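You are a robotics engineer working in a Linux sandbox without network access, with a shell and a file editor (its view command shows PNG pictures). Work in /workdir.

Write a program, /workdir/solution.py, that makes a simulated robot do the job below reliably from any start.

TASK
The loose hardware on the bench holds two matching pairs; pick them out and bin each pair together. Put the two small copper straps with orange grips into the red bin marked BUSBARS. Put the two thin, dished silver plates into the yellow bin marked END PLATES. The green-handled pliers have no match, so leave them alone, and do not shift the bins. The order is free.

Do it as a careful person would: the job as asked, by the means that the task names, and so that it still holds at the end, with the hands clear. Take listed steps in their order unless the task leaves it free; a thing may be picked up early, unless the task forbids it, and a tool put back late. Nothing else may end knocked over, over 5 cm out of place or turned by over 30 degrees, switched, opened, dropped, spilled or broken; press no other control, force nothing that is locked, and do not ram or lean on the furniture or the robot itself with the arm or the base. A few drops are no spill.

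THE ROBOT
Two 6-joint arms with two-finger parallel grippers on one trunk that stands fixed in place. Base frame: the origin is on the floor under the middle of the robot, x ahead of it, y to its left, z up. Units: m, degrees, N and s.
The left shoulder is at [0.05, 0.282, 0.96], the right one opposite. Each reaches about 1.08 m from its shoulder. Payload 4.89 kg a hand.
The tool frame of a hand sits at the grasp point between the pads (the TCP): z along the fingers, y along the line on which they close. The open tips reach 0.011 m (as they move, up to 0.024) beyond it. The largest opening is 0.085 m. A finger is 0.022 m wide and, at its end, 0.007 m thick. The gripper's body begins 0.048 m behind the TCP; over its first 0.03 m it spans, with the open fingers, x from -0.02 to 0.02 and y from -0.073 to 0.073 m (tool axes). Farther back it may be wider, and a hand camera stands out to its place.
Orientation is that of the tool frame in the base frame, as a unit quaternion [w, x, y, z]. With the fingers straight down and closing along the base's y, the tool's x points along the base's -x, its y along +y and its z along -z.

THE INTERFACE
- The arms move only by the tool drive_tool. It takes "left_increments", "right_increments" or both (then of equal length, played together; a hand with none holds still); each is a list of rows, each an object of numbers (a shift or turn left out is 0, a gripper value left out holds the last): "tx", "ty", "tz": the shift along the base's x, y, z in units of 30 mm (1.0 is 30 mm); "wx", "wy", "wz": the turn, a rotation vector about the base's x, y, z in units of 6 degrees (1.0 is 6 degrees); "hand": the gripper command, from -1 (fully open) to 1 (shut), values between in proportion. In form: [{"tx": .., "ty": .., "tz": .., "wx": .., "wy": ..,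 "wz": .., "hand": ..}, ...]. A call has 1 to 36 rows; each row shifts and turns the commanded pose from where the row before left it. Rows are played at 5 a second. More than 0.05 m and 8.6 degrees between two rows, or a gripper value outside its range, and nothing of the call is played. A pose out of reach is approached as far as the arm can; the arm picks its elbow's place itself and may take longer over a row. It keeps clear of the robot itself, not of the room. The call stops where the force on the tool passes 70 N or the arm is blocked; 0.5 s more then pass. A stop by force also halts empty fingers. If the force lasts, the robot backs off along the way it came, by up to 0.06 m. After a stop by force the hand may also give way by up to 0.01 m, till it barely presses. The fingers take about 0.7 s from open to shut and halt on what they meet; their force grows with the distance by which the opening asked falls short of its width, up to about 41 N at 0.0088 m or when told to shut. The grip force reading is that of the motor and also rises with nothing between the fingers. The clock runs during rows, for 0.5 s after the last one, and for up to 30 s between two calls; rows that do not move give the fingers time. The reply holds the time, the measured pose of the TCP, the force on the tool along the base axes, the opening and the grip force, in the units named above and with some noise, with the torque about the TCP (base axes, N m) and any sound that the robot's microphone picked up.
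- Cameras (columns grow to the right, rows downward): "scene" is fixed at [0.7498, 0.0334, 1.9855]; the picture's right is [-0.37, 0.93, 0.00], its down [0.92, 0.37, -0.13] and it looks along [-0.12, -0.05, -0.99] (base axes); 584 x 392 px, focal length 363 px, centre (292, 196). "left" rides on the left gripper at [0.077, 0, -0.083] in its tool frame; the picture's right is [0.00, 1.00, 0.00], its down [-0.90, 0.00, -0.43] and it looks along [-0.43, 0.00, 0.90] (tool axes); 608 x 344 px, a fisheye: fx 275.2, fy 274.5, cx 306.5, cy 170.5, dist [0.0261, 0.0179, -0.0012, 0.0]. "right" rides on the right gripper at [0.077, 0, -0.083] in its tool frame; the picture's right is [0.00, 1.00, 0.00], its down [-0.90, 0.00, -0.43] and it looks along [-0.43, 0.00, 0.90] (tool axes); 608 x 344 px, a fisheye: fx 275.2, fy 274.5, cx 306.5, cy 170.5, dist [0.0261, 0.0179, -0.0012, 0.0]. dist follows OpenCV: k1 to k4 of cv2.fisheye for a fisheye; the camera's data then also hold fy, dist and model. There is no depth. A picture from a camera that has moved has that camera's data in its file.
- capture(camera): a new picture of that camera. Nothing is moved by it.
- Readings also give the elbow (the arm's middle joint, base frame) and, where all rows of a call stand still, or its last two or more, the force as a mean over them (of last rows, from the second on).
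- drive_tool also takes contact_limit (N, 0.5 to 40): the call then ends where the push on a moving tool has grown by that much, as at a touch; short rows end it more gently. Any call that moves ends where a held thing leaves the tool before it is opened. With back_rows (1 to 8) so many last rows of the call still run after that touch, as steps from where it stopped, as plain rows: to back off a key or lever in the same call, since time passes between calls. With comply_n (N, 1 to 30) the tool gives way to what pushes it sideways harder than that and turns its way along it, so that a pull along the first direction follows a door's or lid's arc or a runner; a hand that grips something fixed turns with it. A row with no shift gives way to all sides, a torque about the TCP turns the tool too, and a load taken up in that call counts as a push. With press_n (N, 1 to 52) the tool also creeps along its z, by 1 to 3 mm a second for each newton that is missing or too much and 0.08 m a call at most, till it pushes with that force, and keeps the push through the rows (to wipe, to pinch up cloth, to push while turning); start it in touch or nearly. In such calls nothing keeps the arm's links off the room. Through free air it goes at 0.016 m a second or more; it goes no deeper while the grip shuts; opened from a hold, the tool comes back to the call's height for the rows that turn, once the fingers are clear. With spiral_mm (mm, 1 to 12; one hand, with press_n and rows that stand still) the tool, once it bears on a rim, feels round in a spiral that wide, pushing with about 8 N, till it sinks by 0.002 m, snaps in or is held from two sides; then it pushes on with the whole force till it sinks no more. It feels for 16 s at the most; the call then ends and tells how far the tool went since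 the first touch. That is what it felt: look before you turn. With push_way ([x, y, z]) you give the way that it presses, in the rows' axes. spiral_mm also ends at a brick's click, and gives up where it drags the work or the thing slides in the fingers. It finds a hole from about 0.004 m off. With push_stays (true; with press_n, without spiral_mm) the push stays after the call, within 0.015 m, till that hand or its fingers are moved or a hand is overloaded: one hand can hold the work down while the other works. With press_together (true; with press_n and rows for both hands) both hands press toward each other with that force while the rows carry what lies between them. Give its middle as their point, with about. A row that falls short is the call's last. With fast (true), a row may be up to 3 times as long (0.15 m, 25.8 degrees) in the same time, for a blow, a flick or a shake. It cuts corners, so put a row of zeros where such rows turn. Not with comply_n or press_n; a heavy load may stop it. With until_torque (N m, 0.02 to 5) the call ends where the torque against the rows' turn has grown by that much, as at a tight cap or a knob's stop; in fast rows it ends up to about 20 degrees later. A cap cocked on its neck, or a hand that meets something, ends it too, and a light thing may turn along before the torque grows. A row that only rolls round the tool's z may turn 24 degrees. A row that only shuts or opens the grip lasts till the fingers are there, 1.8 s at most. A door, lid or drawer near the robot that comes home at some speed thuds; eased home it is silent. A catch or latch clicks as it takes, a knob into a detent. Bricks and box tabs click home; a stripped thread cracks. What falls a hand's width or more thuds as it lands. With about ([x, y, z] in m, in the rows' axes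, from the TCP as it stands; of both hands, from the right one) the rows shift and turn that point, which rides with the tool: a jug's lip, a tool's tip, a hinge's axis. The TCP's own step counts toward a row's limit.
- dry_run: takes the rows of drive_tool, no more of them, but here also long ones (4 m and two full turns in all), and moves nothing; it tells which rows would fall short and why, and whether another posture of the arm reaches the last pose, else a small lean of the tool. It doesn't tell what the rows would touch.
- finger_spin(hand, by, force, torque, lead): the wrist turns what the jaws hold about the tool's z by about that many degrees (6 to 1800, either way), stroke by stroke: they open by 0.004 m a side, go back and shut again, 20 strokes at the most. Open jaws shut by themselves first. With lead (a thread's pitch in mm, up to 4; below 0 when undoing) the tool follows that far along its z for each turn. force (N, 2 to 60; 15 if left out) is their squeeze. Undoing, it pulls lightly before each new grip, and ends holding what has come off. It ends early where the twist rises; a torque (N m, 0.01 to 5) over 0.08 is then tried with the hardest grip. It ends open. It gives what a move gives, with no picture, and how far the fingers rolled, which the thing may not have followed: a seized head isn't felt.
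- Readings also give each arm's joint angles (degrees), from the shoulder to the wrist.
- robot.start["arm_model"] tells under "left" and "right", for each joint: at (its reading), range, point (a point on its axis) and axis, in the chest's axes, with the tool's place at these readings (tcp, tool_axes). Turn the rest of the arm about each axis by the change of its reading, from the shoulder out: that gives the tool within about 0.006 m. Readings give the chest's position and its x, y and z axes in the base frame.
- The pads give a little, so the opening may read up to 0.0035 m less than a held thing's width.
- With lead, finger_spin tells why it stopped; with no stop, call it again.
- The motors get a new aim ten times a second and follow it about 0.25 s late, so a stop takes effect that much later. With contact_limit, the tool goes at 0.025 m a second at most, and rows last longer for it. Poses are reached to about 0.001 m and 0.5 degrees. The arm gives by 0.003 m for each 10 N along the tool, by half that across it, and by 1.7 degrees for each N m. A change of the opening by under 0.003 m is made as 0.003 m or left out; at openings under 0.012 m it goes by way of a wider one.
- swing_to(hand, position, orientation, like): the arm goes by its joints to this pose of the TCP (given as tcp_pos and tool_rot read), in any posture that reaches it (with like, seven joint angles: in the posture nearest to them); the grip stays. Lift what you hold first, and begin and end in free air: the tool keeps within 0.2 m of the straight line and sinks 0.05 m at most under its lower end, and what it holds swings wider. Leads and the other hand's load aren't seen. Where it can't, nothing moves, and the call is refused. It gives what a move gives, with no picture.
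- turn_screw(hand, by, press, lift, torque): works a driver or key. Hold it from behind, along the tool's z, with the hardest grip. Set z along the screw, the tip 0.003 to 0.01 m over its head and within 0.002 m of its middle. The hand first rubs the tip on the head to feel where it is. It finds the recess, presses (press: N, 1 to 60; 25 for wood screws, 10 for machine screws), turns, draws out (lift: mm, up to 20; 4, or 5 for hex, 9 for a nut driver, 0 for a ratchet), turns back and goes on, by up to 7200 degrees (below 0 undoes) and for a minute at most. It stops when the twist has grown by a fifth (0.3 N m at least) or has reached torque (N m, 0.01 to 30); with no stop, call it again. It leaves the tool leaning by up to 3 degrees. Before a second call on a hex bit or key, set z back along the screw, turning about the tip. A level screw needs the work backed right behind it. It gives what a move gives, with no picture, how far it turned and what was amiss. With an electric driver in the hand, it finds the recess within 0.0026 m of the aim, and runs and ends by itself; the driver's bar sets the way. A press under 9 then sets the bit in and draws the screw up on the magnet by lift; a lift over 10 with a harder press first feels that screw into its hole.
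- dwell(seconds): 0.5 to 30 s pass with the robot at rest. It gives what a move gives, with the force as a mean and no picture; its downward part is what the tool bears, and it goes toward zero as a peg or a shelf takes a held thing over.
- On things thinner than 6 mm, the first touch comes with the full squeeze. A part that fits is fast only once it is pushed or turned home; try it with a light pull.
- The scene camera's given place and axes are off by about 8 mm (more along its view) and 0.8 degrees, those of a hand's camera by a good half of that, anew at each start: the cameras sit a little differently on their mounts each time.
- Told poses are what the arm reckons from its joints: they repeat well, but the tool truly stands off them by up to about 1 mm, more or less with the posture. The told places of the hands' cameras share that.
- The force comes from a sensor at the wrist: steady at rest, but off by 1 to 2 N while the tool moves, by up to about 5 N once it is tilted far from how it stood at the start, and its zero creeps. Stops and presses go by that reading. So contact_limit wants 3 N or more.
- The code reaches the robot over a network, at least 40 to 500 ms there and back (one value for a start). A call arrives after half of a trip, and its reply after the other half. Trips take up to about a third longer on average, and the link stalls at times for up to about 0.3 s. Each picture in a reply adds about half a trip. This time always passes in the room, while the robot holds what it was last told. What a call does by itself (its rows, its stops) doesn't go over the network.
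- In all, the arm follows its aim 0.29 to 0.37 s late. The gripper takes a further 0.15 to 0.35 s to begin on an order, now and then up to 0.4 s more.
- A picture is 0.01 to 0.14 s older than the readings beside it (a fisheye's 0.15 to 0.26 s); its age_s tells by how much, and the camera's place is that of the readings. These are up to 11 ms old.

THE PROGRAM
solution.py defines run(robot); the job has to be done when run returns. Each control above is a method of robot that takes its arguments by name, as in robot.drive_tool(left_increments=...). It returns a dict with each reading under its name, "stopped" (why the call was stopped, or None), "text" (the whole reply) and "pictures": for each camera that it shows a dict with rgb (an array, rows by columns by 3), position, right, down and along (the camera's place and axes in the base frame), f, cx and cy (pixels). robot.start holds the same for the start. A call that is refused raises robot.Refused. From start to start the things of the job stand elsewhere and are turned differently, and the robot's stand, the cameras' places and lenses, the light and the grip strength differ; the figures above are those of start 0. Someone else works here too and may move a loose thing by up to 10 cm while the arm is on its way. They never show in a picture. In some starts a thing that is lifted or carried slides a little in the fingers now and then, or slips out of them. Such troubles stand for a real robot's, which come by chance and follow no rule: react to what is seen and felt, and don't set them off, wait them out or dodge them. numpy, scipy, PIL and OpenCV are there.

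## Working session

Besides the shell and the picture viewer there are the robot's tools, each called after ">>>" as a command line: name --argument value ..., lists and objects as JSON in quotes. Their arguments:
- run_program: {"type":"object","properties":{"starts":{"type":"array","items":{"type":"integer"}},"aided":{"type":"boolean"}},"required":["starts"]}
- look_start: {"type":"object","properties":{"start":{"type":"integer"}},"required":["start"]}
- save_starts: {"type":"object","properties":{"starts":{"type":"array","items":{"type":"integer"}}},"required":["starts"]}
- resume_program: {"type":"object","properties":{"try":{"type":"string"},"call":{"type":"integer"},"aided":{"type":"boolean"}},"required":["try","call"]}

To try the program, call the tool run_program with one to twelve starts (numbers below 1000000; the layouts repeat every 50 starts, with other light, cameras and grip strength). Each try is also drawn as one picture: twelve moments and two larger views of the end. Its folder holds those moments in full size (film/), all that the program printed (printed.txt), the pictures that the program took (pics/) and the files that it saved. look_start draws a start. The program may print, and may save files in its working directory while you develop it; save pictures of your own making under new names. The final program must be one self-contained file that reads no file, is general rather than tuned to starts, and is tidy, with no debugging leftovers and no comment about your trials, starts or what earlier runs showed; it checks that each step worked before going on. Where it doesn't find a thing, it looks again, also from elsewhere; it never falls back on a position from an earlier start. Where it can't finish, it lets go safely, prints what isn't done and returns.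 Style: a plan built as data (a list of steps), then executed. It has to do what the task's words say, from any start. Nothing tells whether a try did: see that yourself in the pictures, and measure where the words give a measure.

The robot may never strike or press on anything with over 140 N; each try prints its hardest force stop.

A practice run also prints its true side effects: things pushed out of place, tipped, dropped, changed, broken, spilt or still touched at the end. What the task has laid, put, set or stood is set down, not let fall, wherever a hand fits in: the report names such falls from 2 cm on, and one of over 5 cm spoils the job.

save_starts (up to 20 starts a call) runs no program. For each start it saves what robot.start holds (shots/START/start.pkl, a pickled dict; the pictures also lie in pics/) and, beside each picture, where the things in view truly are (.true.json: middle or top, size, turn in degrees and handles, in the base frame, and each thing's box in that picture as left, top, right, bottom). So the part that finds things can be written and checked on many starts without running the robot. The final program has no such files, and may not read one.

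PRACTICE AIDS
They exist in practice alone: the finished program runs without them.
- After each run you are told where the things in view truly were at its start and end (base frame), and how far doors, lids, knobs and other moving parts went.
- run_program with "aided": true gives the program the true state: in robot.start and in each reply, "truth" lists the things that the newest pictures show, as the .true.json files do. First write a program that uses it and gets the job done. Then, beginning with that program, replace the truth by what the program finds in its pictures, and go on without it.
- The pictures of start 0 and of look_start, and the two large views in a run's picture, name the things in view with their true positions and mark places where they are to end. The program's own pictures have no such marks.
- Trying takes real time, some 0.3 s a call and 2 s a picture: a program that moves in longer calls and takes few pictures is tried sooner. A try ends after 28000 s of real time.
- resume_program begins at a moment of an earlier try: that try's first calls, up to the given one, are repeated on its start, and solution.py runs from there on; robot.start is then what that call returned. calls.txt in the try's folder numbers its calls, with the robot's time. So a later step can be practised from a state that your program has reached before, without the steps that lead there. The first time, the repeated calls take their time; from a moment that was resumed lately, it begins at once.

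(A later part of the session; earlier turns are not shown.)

```bash
cd /workdir; ls; wc -l dev/src/*; cat dev/build.sh; cat dev/src/a_geometry.py
```

```text
dev
pics
runs
shots
solution.py
start0
  248 dev/src/a_geometry.py
  340 dev/src/b_vision.py
  163 dev/src/c_world.py
  574 dev/src/d_plan.py
  175 dev/src/e_arm.py
  386 dev/src/f_job.py
 1886 total
#!/bin/bash
# build.sh final | debug | truth
cd /workdir
cat dev/src/[a-z]_*.py > solution.py
case $1 in
 debug) echo "USE_TRUTH = False" >> solution.py; cat dev/debug.py >> solution.py;;
 truth) echo "USE_TRUTH = True" >> solution.py; cat dev/debug.py >> solution.py;;
esac
python -c "import ast;ast.parse(open('/workdir/solution.py').read())" && wc -l solution.py
"""Sorts two copper straps into the red bin and two end plates into the yellow bin.

Straps are pinched from above. A plate is wider than the jaws, so it is slid until one end
overhangs the bench, pinched by its faces, stood in the bin and lowered onto its floor.
Units are metres, degrees and newtons, in the robot's base frame.
"""
import itertools
from collections import Counter, namedtuple
from dataclasses import astuple, dataclass, replace

import cv2
import numpy as np
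from scipy.ndimage import binary_fill_holes
from scipy.spatial import ConvexHull
from scipy.spatial.transform import Rotation

# ---------------------------------------------------------------- the bench and its things

BENCH = 0.860                  # height of the bench top
LANE = 0.26                    # depth of the clear strip along the front edge
SIZE = {'strap': (0.090, 0.025, 0.014), 'plate': (0.148, 0.088, 0.006),
        'pliers': (0.180, 0.056, 0.016), 'red': (0.235, 0.150, 0.125), 'yellow': (0.235, 0.150, 0.125)}
GRIP_LENGTH, TAB_HEIGHT = 0.044, 0.003          # the strap's orange grip and its copper ends
BIN_FLOOR, BIN_LIP, BIN_RIM = 0.004, 0.063, 0.125
BIN_FRONT, BIN_BACK, BIN_LEDGE, BIN_SIDE = 0.105, 0.111, 0.097, 0.068   # inner faces, from its middle
BIN_FOR = {'strap': 'red', 'plate': 'yellow'}
PAIR = 2


@dataclass(eq=False)
class Thing:
    """Something on the bench. yaw is its long axis; a bin's points at its low front."""
    kind: str
    xy: np.ndarray
    yaw: float
    doubt: float = 0.0         # expected error of xy
    base: float = BENCH        # height of what it lies on

    def point(self, local):
        """Points given along, across and above its footprint, in the base frame."""
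        return np.asarray(local, float) @ turn('z', self.yaw).T + [*self.xy, self.base]

    def local(self, points):
        return (np.asarray(points, float) - [*self.xy, self.base]) @ turn('z', self.yaw)


class Setback(Exception):
    """A step did not work; the bench has to be looked at and the plan made anew."""


class Slip(Setback):
    """A thing has left the fingers, and its place is unknown."""

    def __init__(self, thing):
        super().__init__(f'the {thing.kind} slipped out of the fingers')
        self.thing = thing


# ---------------------------------------------------------------- geometry

UP = np.array([0.0, 0.0, 1.0])
DOWN = np.diag([-1.0, 1.0, -1.0])      # fingers down, camera on the robot's side
Pose = namedtuple('Pose', 'p R')       # either field may hold a whole batch


def dot(a, b):
    return np.sum(a * b, axis=-1)


def norm(v):
    return np.linalg.norm(v, axis=-1)


def wrap(angle, period=360):
    return (angle + period / 2) % period - period / 2


def turn(axis, degrees):
    """Rotation matrices about 'x', 'y' or 'z'."""
    angle = np.radians(degrees)
    i = 'xyz'.index(axis)
    j, k = (i + 1) % 3, (i + 2) % 3
    R = np.zeros(np.shape(angle) + (3, 3))
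    R[..., i, i] = 1
    R[..., j, j] = R[..., k, k] = np.cos(angle)
    R[..., k, j] = np.sin(angle)
    R[..., j, k] = -np.sin(angle)
    return R


def apply(R, v):
    return (R @ np.asarray(v, float)[..., None])[..., 0]


def transposed(R):
    return np.swapaxes(R, -1, -2)


def carried(pose, points):
    """Points of a moving frame at each of its poses: (..., points, 3)."""
    return points @ transposed(pose.R) + pose.p[..., None, :]


def compose(a, b):
    return Pose(a.p + apply(a.R, b.p), a.R @ b.R)


def inverted(a):
    return Pose(-apply(transposed(a.R), a.p), transposed(a.R))


def shifted(pose, by):
    return Pose(pose.p + by, pose.R)


def one(poses, index):
    return Pose(poses.p[index], poses.R[index])


def vectors(*parts):
    return np.stack(np.broadcast_arrays(*parts), axis=-1).astype(float)


def grid(*axes):
    """All combinations of the given values, one in each row."""
    return np.stack(np.meshgrid(*axes, indexing='ij'), axis=-1).reshape(-1, len(axes)).astype(float)


def chain(corners, spacing):
    """Points along a broken line."""
    corners = np.asarray(corners, float)
    legs = [np.linspace(a, b, int(np.ceil(norm(b - a) / spacing)), endpoint=False)
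            for a, b in zip(corners, corners[1:])]
    return np.vstack(legs + [corners[-1:]])


def spaced(corners, legs, count):
    """So many evenly spaced points on each of a batch of broken lines, whose legs count this long."""
    gone = np.linspace(0, 1, count) * legs.sum(-1, keepdims=True)
    begun = (legs.cumsum(-1) - legs)[..., None, :]
    done = np.clip((gone[..., None] - begun) / (legs[..., None, :] + 1e-9), 0, 1)
    return corners[..., :1, :] + done @ np.diff(corners, axis=-2)


def outline(length, width, z, spacing):
    corners = [(1, 1), (-1, 1), (-1, -1), (1, -1), (1, 1)]
    return chain([(a * length / 2, b * width / 2, z) for a, b in corners], spacing)[:-1]


def climb(score, start, steps, rounds):
    """Best point near start, by a search whose steps halve whenever no neighbour is better."""
    best, steps = np.asarray(start, float), np.asarray(steps, float)
    around = grid(*[(0, -1, 1)] * len(best))
    while rounds:
        tried = best + around * steps
        values = score(tried)
        winner = np.argmax(values)
        best = tried[winner]
        if winner == 0:
            steps, rounds = steps / 2, rounds - 1
    return best, values[winner]


# ---------------------------------------------------------------- the arms and hands

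SIGN = {'right': 1, 'left': -1}
UPPER_ARM, FOREARM, SIDE_OFFSET, WRIST, HAND = 0.425, 0.392, 0.134, 0.100, 0.242
JOINT_LOW = np.array([-60, -60, 16, -60, 25, -171])     # the part of the ranges that is used
JOINT_HIGH = np.array([120, 105, 155, 270, 150, 171])
OPEN = 0.0853
CAMERA = np.array([0.077, 0.0, -0.083])


def shoulder(side):
    return np.array([0.06, -0.42 * SIGN[side], 0.96])


def arm_plane(angle):
    return vectors(np.cos(angle), np.sin(angle), 0), vectors(-np.sin(angle), np.cos(angle), 0)


def joints_for(side, pose):
    """Joint angles of the elbow-up posture; NaN where the pose is too far away."""
    s, x, z = SIGN[side], pose.R[..., 0], pose.R[..., 2]
    w = pose.p - HAND * z - shoulder(side)
    with np.errstate(invalid='ignore', divide='ignore'):
        swing = np.arctan2(w[..., 1], w[..., 0]) - np.arcsin(s * SIDE_OFFSET / norm(w[..., :2]))
        u, n = arm_plane(swing)
        k = np.cross(z, n)
        k /= norm(k)[..., None]
        out, up = dot(w - WRIST * k, u), (w - WRIST * k)[..., 2]
        elbow = np.arccos((out ** 2 + up ** 2 - UPPER_ARM ** 2 - FOREARM ** 2) / (2 * UPPER_ARM * FOREARM))
        bend = np.arccos(s * dot(z, n))
    lift = np.arctan2(out, up) - np.arctan2(FOREARM * np.sin(elbow), UPPER_ARM + FOREARM * np.cos(elbow))
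    nod = lift + elbow + np.arctan2(k[..., 2], dot(k, u))
    roll = s * np.arctan2(dot(np.cross(x, k), z), -dot(k, x))
    return np.degrees(vectors(s * swing, lift, elbow, nod, bend, roll))


def pose_for(side, joints):
    """The tool's pose at these joint angles, and points along the forearm and wrist."""
    s = SIGN[side]
    swing, lift, elbow, nod, bend, roll = np.moveaxis(np.radians(joints), -1, 0)[..., None]
    u, n = arm_plane(s * swing[..., 0])
    upper, fore, k = (np.sin(a) * u + np.cos(a) * UP
                      for a in (lift, lift + elbow, np.pi / 2 + lift + elbow - nod))
    middle = shoulder(side) + UPPER_ARM * upper
    end = middle + FOREARM * fore
    v = end + s * SIDE_OFFSET * n
    w = v + WRIST * k
    z = s * np.cos(bend) * n + np.sin(bend) * np.cross(n, k)
    x = -np.cos(roll) * k - np.sin(s * roll) * np.cross(z, k)
    links = np.stack([middle, (middle + end) / 2, end, v, w, w + 0.06 * z], axis=-2)
    return Pose(w + HAND * z, np.stack([x, np.cross(z, x), z], axis=-1)), links


def slack(side, pose):
    """Degrees left to the nearest joint limit; negative where the pose is out of reach."""
    joints = joints_for(side, pose)
    return np.nan_to_num(np.minimum(joints - JOINT_LOW, JOINT_HIGH - joints).min(-1), nan=-99)


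def tip_reach(opening):
    """How far the fingertips stand out beyond the TCP."""
    return np.sqrt(0.0572 ** 2 - (opening / 2 - 0.0068) ** 2) - 0.0331


def finger_points(opening):
    """Points along the edges of the finger on the tool's +y side."""
    y, z = opening / 2, tip_reach(opening)
    profile = np.array([(0.011, y, z - 0.037), (0.011, y, z), (0.011, y + 0.008, z),
                        (0.011, y + 0.014, z - 0.02), (0.016, y + 0.032, z - 0.045),
                        (0.02, 0.064 + 0.06 * opening, -0.063 - 0.33 * opening), (0.02, 0.041, -0.1)])
    edge = chain(profile, 0.014)
    return np.vstack([edge, edge * [-1, 1, 1]])


def hand_points(opening):
    """Points on the hull of the hand: fingers, camera, connector box and wrist."""
    finger = finger_points(opening)
    camera = chain([(0.04, 0.014, -0.11), (0.062, 0.014, -0.096), (0.088, 0.014, -0.084),
                    (0.098, 0.014, -0.104)], 0.014)
    box = [(-0.03, 0.018, -0.084), (-0.055, 0.018, -0.084), (-0.055, 0.018, -0.119)]
    half = np.vstack([finger, camera, box])
    ring = apply(turn('z', np.arange(0, 360, 45)), [0.041, 0, 0])
    return np.vstack([half, half * [1, -1, 1], ring - 0.103 * UP, ring - 0.14 * UP])
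```

```bash
cd /workdir; cat dev/src/b_vision.py
```

```text
# ---------------------------------------------------------------- seeing

HUES = {'red': (-14, 10), 'strap': (11, 33), 'yellow': (35, 60), 'pliers': (95, 160)}
FINEST = 0.001                 # close pictures are coarsened to this much bench a pixel


def project(picture, rays):
    """Pixels of rays that are given in the camera's own axes (right, down, along)."""
    radius = np.maximum(norm(rays[..., :2]), 1e-9)
    angle = np.arctan2(radius, rays[..., 2])
    if picture.get('model') == 'fisheye':
        reach = angle * np.polyval([*picture['dist'][::-1], 1], angle ** 2)
    else:
        reach = np.tan(np.minimum(angle, 1.4))
    focal = [picture['f'], picture.get('fy', picture['f'])]
    return rays[..., :2] * (reach / radius)[..., None] * focal + [picture['cx'], picture['cy']]


def camera_pose(picture, mount=np.zeros(4)):
    """The camera's pose; mount corrects the told one by a shift along its axes and a roll."""
    R = np.column_stack([picture['right'], picture['down'], picture['along']])
    return Pose(np.array(picture['position']) + R @ mount[:3], R @ turn('z', mount[3]))


def gradient(image, sigma):
    smooth = cv2.GaussianBlur(image, (0, 0), sigma)
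    return np.dstack([cv2.Sobel(smooth, cv2.CV_32F, 1, 0), cv2.Sobel(smooth, cv2.CV_32F, 0, 1)]) / 8


def ramp(value, low, high):
    return np.clip((value - low) / (high - low), 0, 1)


def lookup(image, pixels):
    """Values of the nearest pixels; beyond the image, those of its border."""
    columns = np.clip(np.rint(pixels[..., 0]), 0, image.shape[1] - 1).astype(np.intp)
    rows = np.clip(np.rint(pixels[..., 1]), 0, image.shape[0] - 1).astype(np.intp)
    return image[rows, columns]


def fit_mount(picture, tool):
    """Mount error of a hand's camera from the outline of the open pads, and how well that fits."""
    y, z = OPEN / 2, 0.010
    edge = chain([(0.011, y + 0.0075, z - 0.006), (0.011, y + 0.0075, z), (0.011, y, z),
                  (-0.011, y, z), (-0.011, y, z - 0.025)], 0.0015)
    to_camera = compose(inverted(camera_pose(picture)), tool)
    pads = np.stack([carried(to_camera, edge * [1, s, 1]) for s in (1, -1)])
    along = np.diff(project(picture, pads), axis=1)
    outward = along[..., ::-1] / norm(along)[..., None] * [[[1, -1]], [[-1, 1]]]
    outward, points = outward.reshape(-1, 2), (pads[:, 1:] + pads[:, :-1]).reshape(-1, 3) / 2
    zoom = 4
    bright = cv2.resize(picture['rgb'].max(2).astype(np.float32), None, fx=zoom, fy=zoom)
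    slope = gradient(bright / np.percentile(bright, 80), zoom) * zoom

    def score(mounts):
        rays = (points - mounts[:, None, :3]) @ turn('z', mounts[:, 3])
        rise = dot(lookup(slope, (project(picture, rays) + 0.5) * zoom - 0.5), -outward)
        return np.tanh(rise / 0.12).mean(-1)

    across = np.arange(-0.011, 0.0111, 0.001)
    tried = grid(across, across, np.arange(-0.015, 0.0151, 0.0025), [0])
    return climb(score, tried[np.argmax(score(tried))], [0.0005, 0.0005, 0.001, 0.4], 4)


class View:
    """A picture, white-balanced and resampled as if its camera looked straight down."""

    def __init__(self, picture, mount=None, hidden=()):
        """hidden lists convex bodies, each as points, that stand before the camera."""
        camera = camera_pose(picture) if mount is None else camera_pose(picture, mount)
        self.eye, self.calibrated, self.upright = camera.p, mount is not None, -camera.R[2, 2] > 0.5
        self.focal = min(picture['f'], max(self.eye[2] - BENCH, 0.05) / FINEST)
        half = int(self.focal * (1.5 if picture.get('model') == 'fisheye' else 1.0))
        self.nadir = half - self.focal * camera.R[:2, 2] / max(-camera.R[2, 2], 0.8)
        steps = (np.arange(2 * half)[:, None] - self.nadir) / self.focal
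        rays = vectors(steps[None, :, 0], steps[:, None, 1], -1) @ camera.R
        source = project(picture, rays).astype(np.float32)
        usable = np.zeros(picture['rgb'].shape[:2], np.uint8)
        usable[2:-2, 2:-2] = 1
        for body in hidden:
            pixels = project(picture, (body - camera.p) @ camera.R)
            hull = cv2.convexHull(np.rint(pixels).astype(np.int32))
            cv2.fillConvexPoly(usable, hull, 0)
            cv2.polylines(usable, [hull], True, 0, 9)
        self.valid = (cv2.remap(usable, source, None, cv2.INTER_NEAREST) > 0) & (rays[..., 2] > 0.45 * norm(rays))
        self.valid[[0, -1]] = self.valid[:, [0, -1]] = False
        rgb = cv2.remap(picture['rgb'].astype(np.float32), source, None, cv2.INTER_LINEAR)
        self.rgb = rgb / self.white(picture['rgb'][usable > 0].astype(np.float32))
        hue, self.saturation, value = cv2.split(cv2.cvtColor(cv2.GaussianBlur(self.rgb, (0, 0), 0.7),
                                                             cv2.COLOR_RGB2HSV))
        self.chroma, hue = self.saturation * value, wrap(hue)
        self.hue_of = {kind: (hue > low) & (hue < high) & self.valid for kind, (low, high) in HUES.items()}
        self.inner = cv2.erode(self.valid.astype(np.uint8), np.ones((5, 5))) > 0
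        self.slope = gradient(self.rgb.mean(2), 1.0) * self.inner[..., None]

    @staticmethod
    def white(colours):
        """Colour of the bench: the brighter of the picture's greys."""
        value = colours.max(1)
        grey = colours.min(1) > 0.62 * value
        return np.median(colours[grey & (value >= np.percentile(value[grey], 60))], axis=0)

    def pixel_size(self, z=BENCH):
        return (self.eye[2] - z) / self.focal

    def pixels(self, points):
        return (points[..., :2] - self.eye[:2]) / self.pixel_size(points[..., 2:]) + self.nadir

    def places(self, pixels, z):
        return (np.asarray(pixels) - self.nadir) * self.pixel_size(z) + self.eye[:2]

    def sample(self, layer, poses, points):
        """A layer's values at a thing's points, for each (x, y, yaw) it might have."""
        frames = Pose(vectors(poses[:, 0], poses[:, 1], 0), turn('z', poses[:, 2]))
        return lookup(layer, self.pixels(carried(frames, points)))

    def share(self, thing):
        """How much of a thing's outline is in sight; a strap's with room for a fit that shuns what is hidden."""
        size = np.array(SIZE[thing.kind]) + ([0.03, 0, 0] if thing.kind == 'strap' else 0)
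        return lookup(self.valid, self.pixels(thing.point(outline(*size, 0.01)))).mean()

    def doubt(self, xy):
        height, aside = self.eye[2] - BENCH, norm(xy - self.eye[:2])
        return 0.001 + 0.006 * (height + aside ** 2 / height) + (0 if self.calibrated else 0.01)

    def thing(self, kind, pose, base=BENCH):
        thing = Thing(kind, np.array(pose[:2]), wrap(pose[2]), base=base)
        needed, power = (0.95, 3) if kind == 'strap' else (0.85, 2)
        thing.doubt = min(0.03, self.doubt(thing.xy) / np.clip(self.share(thing) / needed, 0.1, 1) ** power)
        return thing

    def seeds(self, layer, z, blur, least):
        """Places at height z where the blurred layer peaks, the strongest first."""
        sigma = blur / self.pixel_size(z)
        shrink = max(1, int(sigma / 2))
        smooth = cv2.GaussianBlur(cv2.blur(layer, (shrink, shrink))[::shrink, ::shrink], (0, 0), sigma / shrink)
        rows, columns = np.nonzero((smooth >= cv2.dilate(smooth, np.ones((5, 5)))) & (smooth > least))
        order = np.argsort(-smooth[rows, columns])
        return self.places(vectors(columns, rows)[order] * shrink, z)


def best_fit(score, seed, reach, step, period=180, turn_step=10):
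    """The (x, y, yaw) near a seed at which a model scores best, and that score."""
    shifts = np.arange(-reach, reach + step / 2, step)
    tried = grid(seed[0] + shifts, seed[1] + shifts, np.arange(0, period, turn_step))
    starts = tried[np.argsort(-score(tried))[:3]]
    return max((climb(score, start, [step / 2, step / 2, turn_step / 2], 4) for start in starts),
               key=lambda fit: fit[1])


def distinct(view, kind, fits, least, base=BENCH):
    """Things for the fits that score at least so much and do not overlap a better one."""
    things = []
    for pose, value in sorted(fits, key=lambda fit: -fit[1]):
        if value > least and all(np.any(np.abs(thing.local([*pose[:2], 0])[:2]) > 0.75 * np.array(SIZE[kind][:2]))
                                 for thing in things):
            things.append(view.thing(kind, pose, base))
    return things


def find_straps(view, wanted, base=BENCH):
    """Straps at the places that wanted(xy) accepts: a vivid grip between two duller ends."""
    length, width, height = SIZE['strap']
    orange = (view.hue_of['strap'] * ramp(view.chroma, 0.1, 0.8)).astype(np.float32)
    orange = cv2.GaussianBlur(orange, (0, 0), max(0.7, 0.0012 / view.pixel_size()))
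    grip = grid(np.linspace(-0.02, 0.02, 9), np.linspace(-0.011, 0.011, 5), [base + 0.7 * height])
    ends = grid([-0.043, -0.037, -0.031, 0.031, 0.037, 0.043], [-0.01, 0, 0.01], [base + TAB_HEIGHT])
    ring = outline(length + 0.012, width + 0.012, base + height / 2, 0.006)

    def score(poses):
        parts = [view.sample(orange, poses, points).mean(-1) for points in (grip, ends, ring)]
        return parts[0] + 0.3 * parts[1] - 1.3 * parts[2]

    fits = [best_fit(score, seed, 0.016, 0.004)
            for seed in view.seeds(orange, base + height / 2, 0.008, 0.25) if wanted(seed)]
    return distinct(view, 'strap', fits, 0.45, base)


def find_plates(view, wanted, edge, known=()):
    """Plates on the bench: a colourless rectangle, streaked inside and with smooth bench around."""
    length, width, height = SIZE['plate']
    z = BENCH + 0.7 * height
    coloured = (view.saturation > 0.38) | view.hue_of['pliers'] & (view.saturation > 0.15)
    coloured = cv2.dilate(coloured.astype(np.uint8), np.ones((7, 7))) > 0
    slope = np.where(coloured[..., None], 0, view.slope)
    rough = cv2.GaussianBlur(ramp(norm(slope), 0.012, 0.035), (0, 0), max(0.7, 0.001 / view.pixel_size()))
    unlike_bench = np.maximum(rough, ramp(view.rgb.mean(2), 0.6, 0.4) * ~coloured)
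    on_top = view.inner & (np.arange(len(rough)) > view.pixels(np.array([edge + 0.008, 0, BENCH]))[0])
    inner = grid(np.linspace(-0.066, 0.066, 10), np.linspace(-0.036, 0.036, 7), [z])
    ring = np.vstack([outline(length + 2 * gap, width + 2 * gap, z, 0.012)
                      for gap in (0.002 + 2.5 * view.pixel_size(), 0.008 + 2.5 * view.pixel_size())])
    along, across = np.linspace(-0.46, 0.46, 12) * length, np.linspace(-0.44, 0.44, 12) * width
    sides = np.vstack([grid([-length / 2, length / 2], across, [z]),
                       grid([-width / 2, width / 2], along, [z])[:, [1, 0, 2]]])
    inward = np.repeat([0, 180, 90, 270], len(along))

    def average(values, poses, points, where):
        seen = view.sample(where, poses, points)
        return np.sum(values * seen, -1) / np.maximum(seen.sum(-1), 2 / 3 * len(points))

    def streaks(poses):
        return (average(view.sample(rough, poses, inner), poses, inner, on_top)
                - average(view.sample(unlike_bench, poses, ring), poses, ring, on_top))

    def score(poses, weight=0.5, darker=0.3):
        normal = np.radians(poses[:, 2:] + inward)
        rise = dot(view.sample(slope, poses, sides), vectors(np.cos(normal), np.sin(normal)))
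        rims = average(np.tanh(np.maximum(rise, -darker * rise) / 0.05), poses, sides, view.inner)
        return weight * streaks(poses) + rims

    def refined(start, bonus):
        near = start + grid(*[np.linspace(-0.012, 0.012, 13)] * 2, np.linspace(-6, 6, 7))
        pose, _ = climb(score, near[np.argmax(score(near))], [0.001, 0.001, 1], 3)
        return pose, score(pose[None], 1, 1)[0] + bonus - 0.5 * (1 - view.share(Thing('plate', pose[:2], pose[2])))

    fits = [refined(best_fit(streaks, seed, 0.03, 0.006)[0], 0)
            for seed in view.seeds(rough * on_top, z, 0.025, 0.22) if wanted(seed)]
    fits += [refined([*plate.xy, plate.yaw], 0.2) for plate in known if view.share(plate) > 0.4]
    view.fits = fits
    return distinct(view, 'plate', fits, 0.9 if view.calibrated else 1.0)


def shows_metal(view, plate):
    """Whether bare metal covers the coloured floor of a bin where a plate was laid."""
    pixels = view.pixels(plate.point(grid(np.linspace(-0.05, 0.05, 8), np.linspace(-0.03, 0.03, 6), [0.003])))
    return lookup(view.valid & (view.saturation < 0.35) & (view.rgb.max(2) > 0.25), pixels).mean() > 0.5


def find_pliers(view, wanted):
    """The pliers, from their two green handles, which close in toward the jaws."""
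    green = (view.hue_of['pliers'] * ramp(view.saturation, 0.12, 0.28)).astype(np.float32)
    green = cv2.GaussianBlur(green, (0, 0), 0.002 / view.pixel_size())
    z = BENCH + 0.008
    handle = chain([(-0.082, 0.018, z), (-0.04, 0.02, z), (0.01, 0.011, z)], 0.006)
    handles = np.vstack([handle, handle * [1, -1, 1]])
    gaps = np.vstack([chain([(-0.085, 0, z), (-0.03, 0, z)], 0.006), outline(0.2, 0.074, z, 0.015)])

    def score(poses):
        return view.sample(green, poses, handles).mean(-1) - view.sample(green, poses, gaps).mean(-1)

    fits = [best_fit(score, seed, 0.048, 0.006, 360) for seed in view.seeds(green, z, 0.025, 0.12) if wanted(seed)]
    return distinct(view, 'pliers', fits, 0.45)[:1]


def bin_faces():
    """The bin's floor and walls as quadrilaterals, with its front toward +x."""
    top, bottom = np.array([0.1175, 0.075, BIN_RIM]), np.array([0.112, 0.070, 0])
    lip = bottom + (top - bottom) * BIN_LIP / BIN_RIM

    def corners(level, *signs):
        return [level * [x, y, 1] for x, y in signs]

    walls = [corners(bottom, a, b) + corners(upper, b, a) for upper, a, b in [
        (top, (1, 1), (-1, 1)), (top, (1, -1), (-1, -1)), (top, (-1, 1), (-1, -1)), (lip, (1, 1), (1, -1))]]
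    return np.array(walls + [corners(bottom, (1, 1), (-1, 1), (-1, -1), (1, -1))])


def find_bins(view, colour, wanted, known=None):
    """The bin of this colour, if enough of it is in sight, by fitting its silhouette."""
    vivid = view.saturation > 0.33
    mine = cv2.morphologyEx((view.hue_of[colour] & vivid).astype(np.uint8), cv2.MORPH_OPEN, np.ones((3, 3)))
    other = view.hue_of['red' if colour == 'yellow' else 'yellow'] & vivid
    _, labels, stats, _ = cv2.connectedComponentsWithStats(cv2.dilate(mine, np.ones((5, 5))))
    area = stats[1:, cv2.CC_STAT_AREA] * view.pixel_size(BENCH + BIN_LIP) ** 2
    blobs = [(area[i], view.places(np.argwhere(labels == i + 1).mean(0)[::-1], BENCH + BIN_LIP))
             for i in np.flatnonzero(area > 0.012)]
    blobs = [blob for blob in blobs if wanted(blob[1])]
    if not blobs:
        return []
    seed = max(blobs, key=lambda blob: blob[0])[1]
    closed = cv2.morphologyEx(mine, cv2.MORPH_CLOSE, np.ones((int(0.015 / view.pixel_size()) | 1,) * 2))
    evidence = np.where(mine, 1, np.where(view.valid & ~other & ~binary_fill_holes(closed), -1, 0)).astype(np.float32)
    faces = bin_faces().reshape(-1, 3) + BENCH * UP

    def scorer(shrink):
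        small = cv2.blur(evidence, (shrink, shrink))[::shrink, ::shrink].copy()

        def score(poses):
            frames = Pose(vectors(poses[:, 0], poses[:, 1], 0), turn('z', poses[:, 2]))
            values = []
            for corners in view.pixels(carried(frames, faces)) / shrink:
                low = np.clip(corners.min(0), 0, len(small) - 1).astype(int)
                high = np.clip(corners.max(0) + 2, low + 1, len(small)).astype(int)
                part = small[low[1]:high[1], low[0]:high[0]]
                mask = np.zeros(part.shape, np.uint8)
                for face in np.rint((corners - low) * 16).astype(np.int32).reshape(-1, 4, 2):
                    cv2.fillConvexPoly(mask, face, 1, shift=4)
                values.append(cv2.mean(part, mask)[0] * cv2.countNonZero(mask))
            return np.array(values)
        return score

    rough = scorer(max(1, round(0.005 / view.pixel_size())))
    if known and known.doubt < 0.006:
        starts = [climb(rough, [*known.xy, known.yaw], [0.012, 0.012, 6], 2)[0]]
    else:
        starts = best_fit(rough, seed, 0.03, 0.03, 360, 15)[0] + np.array([[0, 0, 0], [0, 0, 180]])
    pose, _ = max((climb(scorer(1), start, [0.003, 0.003, 1.5], 3) for start in starts), key=lambda fit: fit[1])
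    bin_ = view.thing(colour, pose)
    return [bin_] if view.share(bin_) > 0.55 else []


def find_edge(view, near=None):
    """The bench's front edge as (x, y, dx/dy, doubt): a long step up to the bright top."""
    ys = view.eye[1] + np.linspace(-0.9, 0.9, 120) * (view.eye[2] - BENCH)
    step = np.tanh((view.slope[..., 0] - np.abs(view.slope[..., 1])) / 0.03)
    light = view.rgb.mean(2)

    def points(lines, behind=0.0):
        return view.pixels(vectors(lines[:, :1] + behind + lines[:, 1:] * (ys - view.eye[1]), ys, BENCH))

    def score(lines):
        return lookup(step, points(lines)).mean(-1)

    xs = np.arange(0.35, 0.8, view.pixel_size()) if near is None else near + np.arange(-0.025, 0.025, 0.001)
    tried = grid(xs, np.linspace(-0.06, 0.06, 13))
    gap = 4 * view.pixel_size()
    flat = np.median(np.abs(lookup(light, points(tried, gap)) - lookup(light, points(tried, gap + 0.025))), -1)
    tried = tried[flat < 0.06]
    if not len(tried):
        return None
    (x, slant), value = climb(score, tried[np.argmax(score(tried))], [0.001, 0.004], 3)
    return (x, view.eye[1], slant, view.doubt(np.array([x, view.eye[1]]))) if value > 0.15 else None


def find_joint(view, edge, near=None):
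    """The joint between two bench tops as (y, doubt): a hairline that runs back from the front edge."""
    light = cv2.GaussianBlur(view.rgb.mean(2), (9, 1), 2.0)
    sides = np.roll(light, 3, 0), np.roll(light, -3, 0)
    plain = ((np.abs(sides[0] - 1) < 0.2) & (np.abs(sides[0] - sides[1]) < 0.03) & (view.saturation < 0.15)
             & (cv2.erode(view.valid.astype(np.uint8), np.ones((9, 9))) > 0))
    dip = np.where(plain, np.clip((sides[0] + sides[1]) / 2 - light, -0.04, 0.04), 0)
    xs = edge + np.linspace(0.01, LANE, 60)
    middle, span = (view.eye[1], 0.6 * (view.eye[2] - BENCH)) if near is None else (near, 0.035)
    lines = grid(middle + np.arange(-span, span, view.pixel_size()), [-0.015, 0, 0.015])
    pixels = view.pixels(vectors(xs, lines[:, :1] + lines[:, 1:] * (xs - xs.mean()), BENCH))
    scores = lookup(dip, pixels).sum(1) / np.maximum(lookup(plain, pixels).sum(1), 30)
    y = lines[np.argmax(scores), 0]
    return (y, view.doubt(np.array([xs.mean(), y]))) if scores.max() > (0.02 if near is None else 0.015) else None
```

```bash
cd /workdir; cat dev/src/c_world.py; cat dev/src/e_arm.py
```

```text
# ---------------------------------------------------------------- what is known of the bench

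Solid = namedtuple('Solid', 'centre half yaw')
ROBOT_BEAM = Solid((0.0, 0.0, 0.6), (0.16, 0.56, 0.2), 0)
LINK_RADIUS = 0.055


def block(thing, along, across, height):
    """A box in a thing's own frame, given by its two ends in each direction."""
    ends = np.array([along, across, height], float)
    return Solid(thing.point(ends.mean(1)), np.abs(ends[:, 1] - ends[:, 0]) / 2, thing.yaw)


def walls(bin_):
    """A bin's walls, and around them room for whatever may stand close by, nearly as high."""
    front, back, side = SIZE[bin_.kind][0] / 2, -SIZE[bin_.kind][0] / 2, SIZE[bin_.kind][1] / 2
    tall, apron = (-0.1, BIN_RIM), (-0.1, BIN_RIM - 0.012)
    solids = [block(bin_, (back, -BIN_LEDGE), (-side, side), tall),
              block(bin_, (BIN_FRONT, 0.2), (-side, side), (-0.1, BIN_LIP))]
    for s in (1, -1):
        solids += [block(bin_, (back, front), (s * BIN_SIDE, s * side), tall),
                   block(bin_, (BIN_FRONT, front), (s * (BIN_SIDE - 0.008), s * side), tall),
                   block(bin_, (-0.2, 0.2), (s * side, s * 0.2), apron)]
    return solids


def clearance(points, solids):
    """Smallest gap between the points (last but one axis) and the solids; negative inside."""
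    x, y, z = np.ascontiguousarray(np.moveaxis(points, -1, 0), np.float32)
    gap = np.ones(x.shape[:-1])
    for centre, half, yaw in solids:
        centre, half, (c, s) = np.float32(centre), np.float32(half), np.float32(turn('z', yaw)[:2, 0])
        dx, dy = x - centre[0], y - centre[1]
        flat = np.maximum(np.abs(c * dx + s * dy) - half[0], np.abs(c * dy - s * dx) - half[1])
        gap = np.minimum(gap, np.maximum(flat, np.abs(z - centre[2]) - half[2]).min(-1))
    return gap


def consensus(sightings):
    """The sightings that are nearly as sure as the surest, without their doubts."""
    sightings = np.array(sightings)
    return sightings[sightings[:, -1] < 3 * sightings[:, -1].min(), :-1]


class World:
    """The bench edge and the things, each as its most telling picture showed it."""

    def __init__(self):
        self.edge = (0.4, 0.0)     # x at y = 0 and dx/dy; a cautious guess until it is seen
        self.joint = None          # y of the joint between two bench tops
        self.edges, self.joints = [], []       # all sightings of these two, each ending with its doubt
        self.things = []
        self.refuted = []          # far sightings that a close look did not bear out
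        self.dead_ends = []        # sides and poses that an arm found no way to
        self.has_fallen = False    # whether a strap may lie upside down or on its side

    def depth(self, points):
        """How far behind the bench's front edge the points are."""
        points = np.asarray(points)
        return points[..., 0] - self.edge[0] - self.edge[1] * points[..., 1]

    def spots(self, depth, y):
        return vectors(self.edge[0] + self.edge[1] * y + depth, y)

    def of_kind(self, *kinds):
        return [thing for thing in self.things if thing.kind in kinds]

    def bin(self, colour):
        return next(iter(self.of_kind(colour)), None)

    def bin_at(self, xy):
        for bin_ in self.of_kind('red', 'yellow'):
            if np.all(np.abs(bin_.local([*xy, 0])[:2]) < (BIN_BACK, BIN_SIDE)):
                return bin_
        return None

    def is_binned(self, thing):
        bin_ = self.bin_at(thing.xy)
        return bin_ is not None and bin_.kind == BIN_FOR.get(thing.kind)

    def unsorted(self, kind):
        return [thing for thing in self.of_kind(kind) if not self.is_binned(thing)]

    def count_binned(self, kind):
        return len(self.of_kind(kind)) - len(self.unsorted(kind))

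    def missing(self):
        """Whether any thing that the task names has yet to be found."""
        return any(len(self.of_kind(kind)) < (PAIR if kind in BIN_FOR else 1) for kind in SIZE)

    def refute(self, thing):
        self.things.remove(thing)
        self.refuted.append(thing)

    def bench(self):
        return self.zone(0, 0)

    def zone(self, depth, height):
        """Everything behind that depth and below that height."""
        return Solid((self.edge[0] + depth + 1, 0, BENCH + height - 0.5), (1, 2, 0.5),
                     -np.degrees(np.arctan(self.edge[1])))

    def solids(self, skip=None, inside=None, room=LANE):
        """All that stands on the bench. Within the bin `inside` only its walls and contents count."""
        solids = [self.zone(0.56, 0.25)] + (walls(inside) if inside else [self.zone(room, 0.15)])
        for thing in self.things:
            if thing is not skip and thing is not inside:
                length, width = np.array(SIZE[thing.kind][:2]) / 2 + min(thing.doubt, 0.01)
                solids.append(block(thing, (-length, length), (-width, width), (-0.1, SIZE[thing.kind][2])))
        return solids

    def learn_bench(self, view):
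        edge = find_edge(view, self.spots(0, view.eye[1])[0] if self.edges else None)
        if edge:
            self.edges.append(edge)
            x, y, slant = consensus(self.edges).T
            self.edge = np.median(x - np.median(slant) * y), np.median(slant)
        joint = self.edges and find_joint(view, self.edge[0], self.joint)
        if joint:
            self.joints.append(joint)
            self.joint = np.median(consensus(self.joints))

    def learn(self, view):
        """Takes in a picture; returns the things that it showed, each with how it was seen."""
        if view.upright and view.eye[2] > BENCH + 0.2:
            self.learn_bench(view)
        if not self.edges:
            return {}

        def on_bench(xy):
            return -0.02 < self.depth(xy) < 0.55 and abs(xy[1]) < 0.85

        def in_lane(xy):
            return on_bench(xy) and self.depth(xy) < LANE + 0.1 and self.bin_at(xy) is None

        seen = {}
        for colour in BIN_FOR.values():
            seen |= self.merge(view, find_bins(view, colour, on_bench, self.bin(colour)), 1.0)
        straps = find_straps(view, lambda xy: in_lane(xy) or self.bin_at(xy) is not None)
        for strap in straps:
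            strap.base = BENCH + (BIN_FLOOR if self.bin_at(strap.xy) else 0)
        plates = find_plates(view, in_lane, self.spots(0, view.eye[1])[0],
                             [plate for plate in self.of_kind('plate') if in_lane(plate.xy)])
        return (seen | self.merge(view, straps, 0.14) | self.merge(view, plates, 0.14)
                | self.merge(view, find_pliers(view, in_lane), 1.0))

    def merge(self, view, found, within):
        """Matches sightings to known things, nearest first; the rest are new."""
        found = [new for new in found if view.calibrated
                 or all(new.kind != old.kind or norm(new.xy - old.xy) > 0.05 for old in self.refuted)]
        pairs = [(norm(new.xy - old.xy), new, old) for new in found for old in self.of_kind(new.kind)
                 if new.kind != 'plate' or self.bin_at(old.xy) is None]
        seen = {}
        for distance, new, old in sorted(pairs, key=lambda pair: pair[0]):
            if distance < within and new in found and old not in seen:
                found.remove(new)
                seen[old] = new
                if new.doubt < max(0.004, old.doubt) or distance > 2.5 * (new.doubt + old.doubt):
                    old.xy, old.yaw, old.doubt, old.base = new.xy, new.yaw, new.doubt, new.base
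        self.things += found
        return seen | {new: new for new in found}


# ---------------------------------------------------------------- driving an arm

ROW_KEYS = ('tx', 'ty', 'tz', 'wx', 'wy', 'wz')
ROW_SHIFT, ROW_TURN, MOST_ROWS = 0.03, 6, 36
FELL_SHORT, LOST_TOUCH = 'fell short', 'left the tool'
Load = namedtuple('Load', 'thing grip width source')     # grip: its pose in the hand; source: how it was taken


def hand_command(opening):
    return max(-1.0, float(1 - 2 * opening / OPEN))


def gap_between(a, b):
    """Distance and angle between two poses."""
    cosine = (np.sum(a.R * b.R, axis=(-1, -2)) - 1) / 2
    return norm(a.p - b.p), np.degrees(np.arccos(np.clip(cosine, -1, 1)))


def is_near(a, b, distance, angle):
    return all(np.less(gap_between(a, b), (distance, angle)))


def thinned(poses, step, angle):
    """Evenly spaced poses of a closely spaced way, at most a step and an angle apart, without its first."""
    shifts, turns = gap_between(one(poses, np.s_[1:]), one(poses, np.s_[:-1]))
    gone = np.append(0, np.cumsum(np.maximum(shifts / step, turns / angle)))
    marks = np.linspace(0, gone[-1], int(gone[-1]) + 2)[1:]
    return one(poses, np.minimum(np.searchsorted(gone, marks - 1e-9), len(gone) - 1))


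class Arm:
    """One arm: its readings, what it holds, its way back to free air, and moves that check themselves."""

    def __init__(self, robot, side):
        self.robot, self.side = robot, side
        self.load = None
        self.way_back = []
        self.mount, self.mount_score = np.zeros(4), 0
        self.read(robot.start)
        self.aim = self.pose

    def read(self, reply):
        rotation = Rotation.from_quat(np.roll(reply[f'{self.side}_tool_rot'], -1))
        self.pose = Pose(np.array(reply[f'{self.side}_tcp_pos']), rotation.as_matrix())
        self.joints = np.delete(reply[f'{self.side}_joint angles'], 2)
        self.opening = reply[f'{self.side}_gripper_width']
        return reply['stopped']

    def rows_to(self, poses):
        p, R = np.vstack([self.aim.p, poses.p]), np.concatenate([[self.aim.R], poses.R])
        turns = Rotation.from_matrix(R[1:] @ transposed(R[:-1])).as_rotvec(degrees=True)
        return [dict(zip(ROW_KEYS, map(float, row)))
                for row in np.hstack([np.diff(p, axis=0) / ROW_SHIFT, turns / ROW_TURN])]

    def play(self, rows, **options):
        try:
            return self.read(self.robot.drive_tool(**{f'{self.side}_increments': rows}, **options))
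        except self.robot.Refused as refusal:
            raise Setback(f'the {self.side} arm refused a move ({refusal})')

    def can_follow(self, poses):
        some = np.unique(np.linspace(0, len(poses.p) - 1, MOST_ROWS).astype(int))
        try:
            reply = self.robot.dry_run(**{f'{self.side}_increments': self.rows_to(one(poses, some))})
        except self.robot.Refused:
            return False
        return 'fall short' not in reply['text']

    def follow(self, poses, opening=None, **options):
        """Drives through the poses and returns why it stopped early, if it did."""
        hand = {} if opening is None else {'hand': hand_command(opening)}
        for first in range(0, len(poses.p), MOST_ROWS):
            some = one(poses, np.s_[first:first + MOST_ROWS])
            stopped = self.play([{**row, **hand} for row in self.rows_to(some)], **options)
            if not stopped and not is_near(one(some, -1), self.pose, 0.012, 4):
                self.wait()
                stopped = None if is_near(one(some, -1), self.pose, 0.012, 4) else FELL_SHORT
            self.aim = self.pose
            self.check_load(stopped)
            if stopped:
                return stopped
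        return None

    def go(self, goal, step, opening=None, **options):
        """Goes straight toward the goal and returns why it stopped early, if it did."""
        for _ in range(3):
            distance, angle = gap_between(self.aim, goal)
            count = int(max(distance / step, angle / min(7, 400 * step))) + 1
            stopped = self.follow(between(self.aim, goal, count), opening, **options)
            if LOST_TOUCH not in (stopped or ''):
                break
        return stopped

    def move(self, goal, step=0.035, limit=None, opening=None):
        """Goes straight to the goal. With a limit, it stops at a touch and says whether there was one."""
        stopped = self.go(goal, step, opening, **({'contact_limit': limit} if limit else {}))
        if stopped == FELL_SHORT or stopped and not limit:
            raise Setback(f'the {self.side} arm did not get to its aim')
        return bool(stopped)

    def approach(self, goal, limit=5):
        """Goes gently to a goal that should be free."""
        if self.move(goal, 0.01, limit):
            raise Setback(f'the {self.side} hand met something unexpected')

    def touch(self, expected, early, late, limit=3):
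        """Feels straight down for a touch near the expected pose; returns how much higher it came."""
        if not self.move(shifted(expected, -late * UP), 0.002, limit):
            raise Setback(f'the {self.side} hand found nothing where it should have touched')
        higher = self.pose.p[2] - expected.p[2]
        if higher > early:
            raise Setback(f'the {self.side} hand touched something too early')
        return higher

    def drag(self, poses, force):
        """Follows a few poses at the height at which the fingertips press with this force."""
        poses = Pose(np.column_stack([poses.p[:, :2], np.full(len(poses.p), self.aim.p[2])]), poses.R)
        self.play([{'tx': 0.0}] * 3 + self.rows_to(poses), press_n=force)
        self.aim = self.pose

    def grip(self, opening):
        if abs(opening - self.opening) > 0.002:
            self.play([{'hand': hand_command(opening)}])

    def take(self, thing, grip, source, *widths):
        """Shuts the fingers on the thing, which has to prove one of these widths."""
        before = self.opening
        self.grip(0)
        closed = self.opening
        if all(abs(closed - width) > 0.004 for width in widths):
            self.grip(before)
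            raise Setback(f'the fingers closed to {closed * 1000:.0f} mm, not on the {thing.kind}')
        self.load = Load(thing, grip, closed, source)

    def release(self, opening):
        self.load = None
        self.grip(opening)

    def check_load(self, stopped):
        if self.load and (self.opening < self.load.width / 2 or LOST_TOUCH in (stopped or '')):
            self.wait()
            if self.opening < self.load.width / 2:
                load, self.load = self.load, None
                raise Slip(load.thing)

    def wait(self):
        self.read(self.robot.dwell(seconds=0.5))

    def withdraw(self):
        while self.way_back:
            self.go(self.way_back[0], 0.02)
            self.way_back.pop(0)

    def body(self):
        """Points on the hand and its load, in the tool's frame."""
        hand = hand_points(self.opening)
        return np.vstack([hand, carried(self.load.grip, hull_of(self.load.thing.kind))]) if self.load else hand

    def view(self):
        """What the hand's camera shows, apart from the hand and its load."""
        self.wait()
        picture = self.robot.capture(camera=self.side)['pictures'][self.side]
        if self.opening > OPEN - 0.001:
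            mount, score = fit_mount(picture, self.pose)
            if score > self.mount_score:
                self.mount, self.mount_score = mount, score
        finger = finger_points(self.opening)
        tip = finger[:, 2] - tip_reach(self.opening)
        parts = [part * [1, s, 1] for part in (finger[tip > -0.039], finger[tip < -0.03]) for s in (1, -1)]
        parts.append(grid([-0.02, 0.02], [-0.05, 0, 0.05], [-0.048, -0.07]))
        if self.load:
            parts.append(carried(self.load.grip, hull_of(self.load.thing.kind) * [1.15, 1.3, 1.5]))
        return View(picture, self.mount, [carried(self.pose, part) for part in parts])
```

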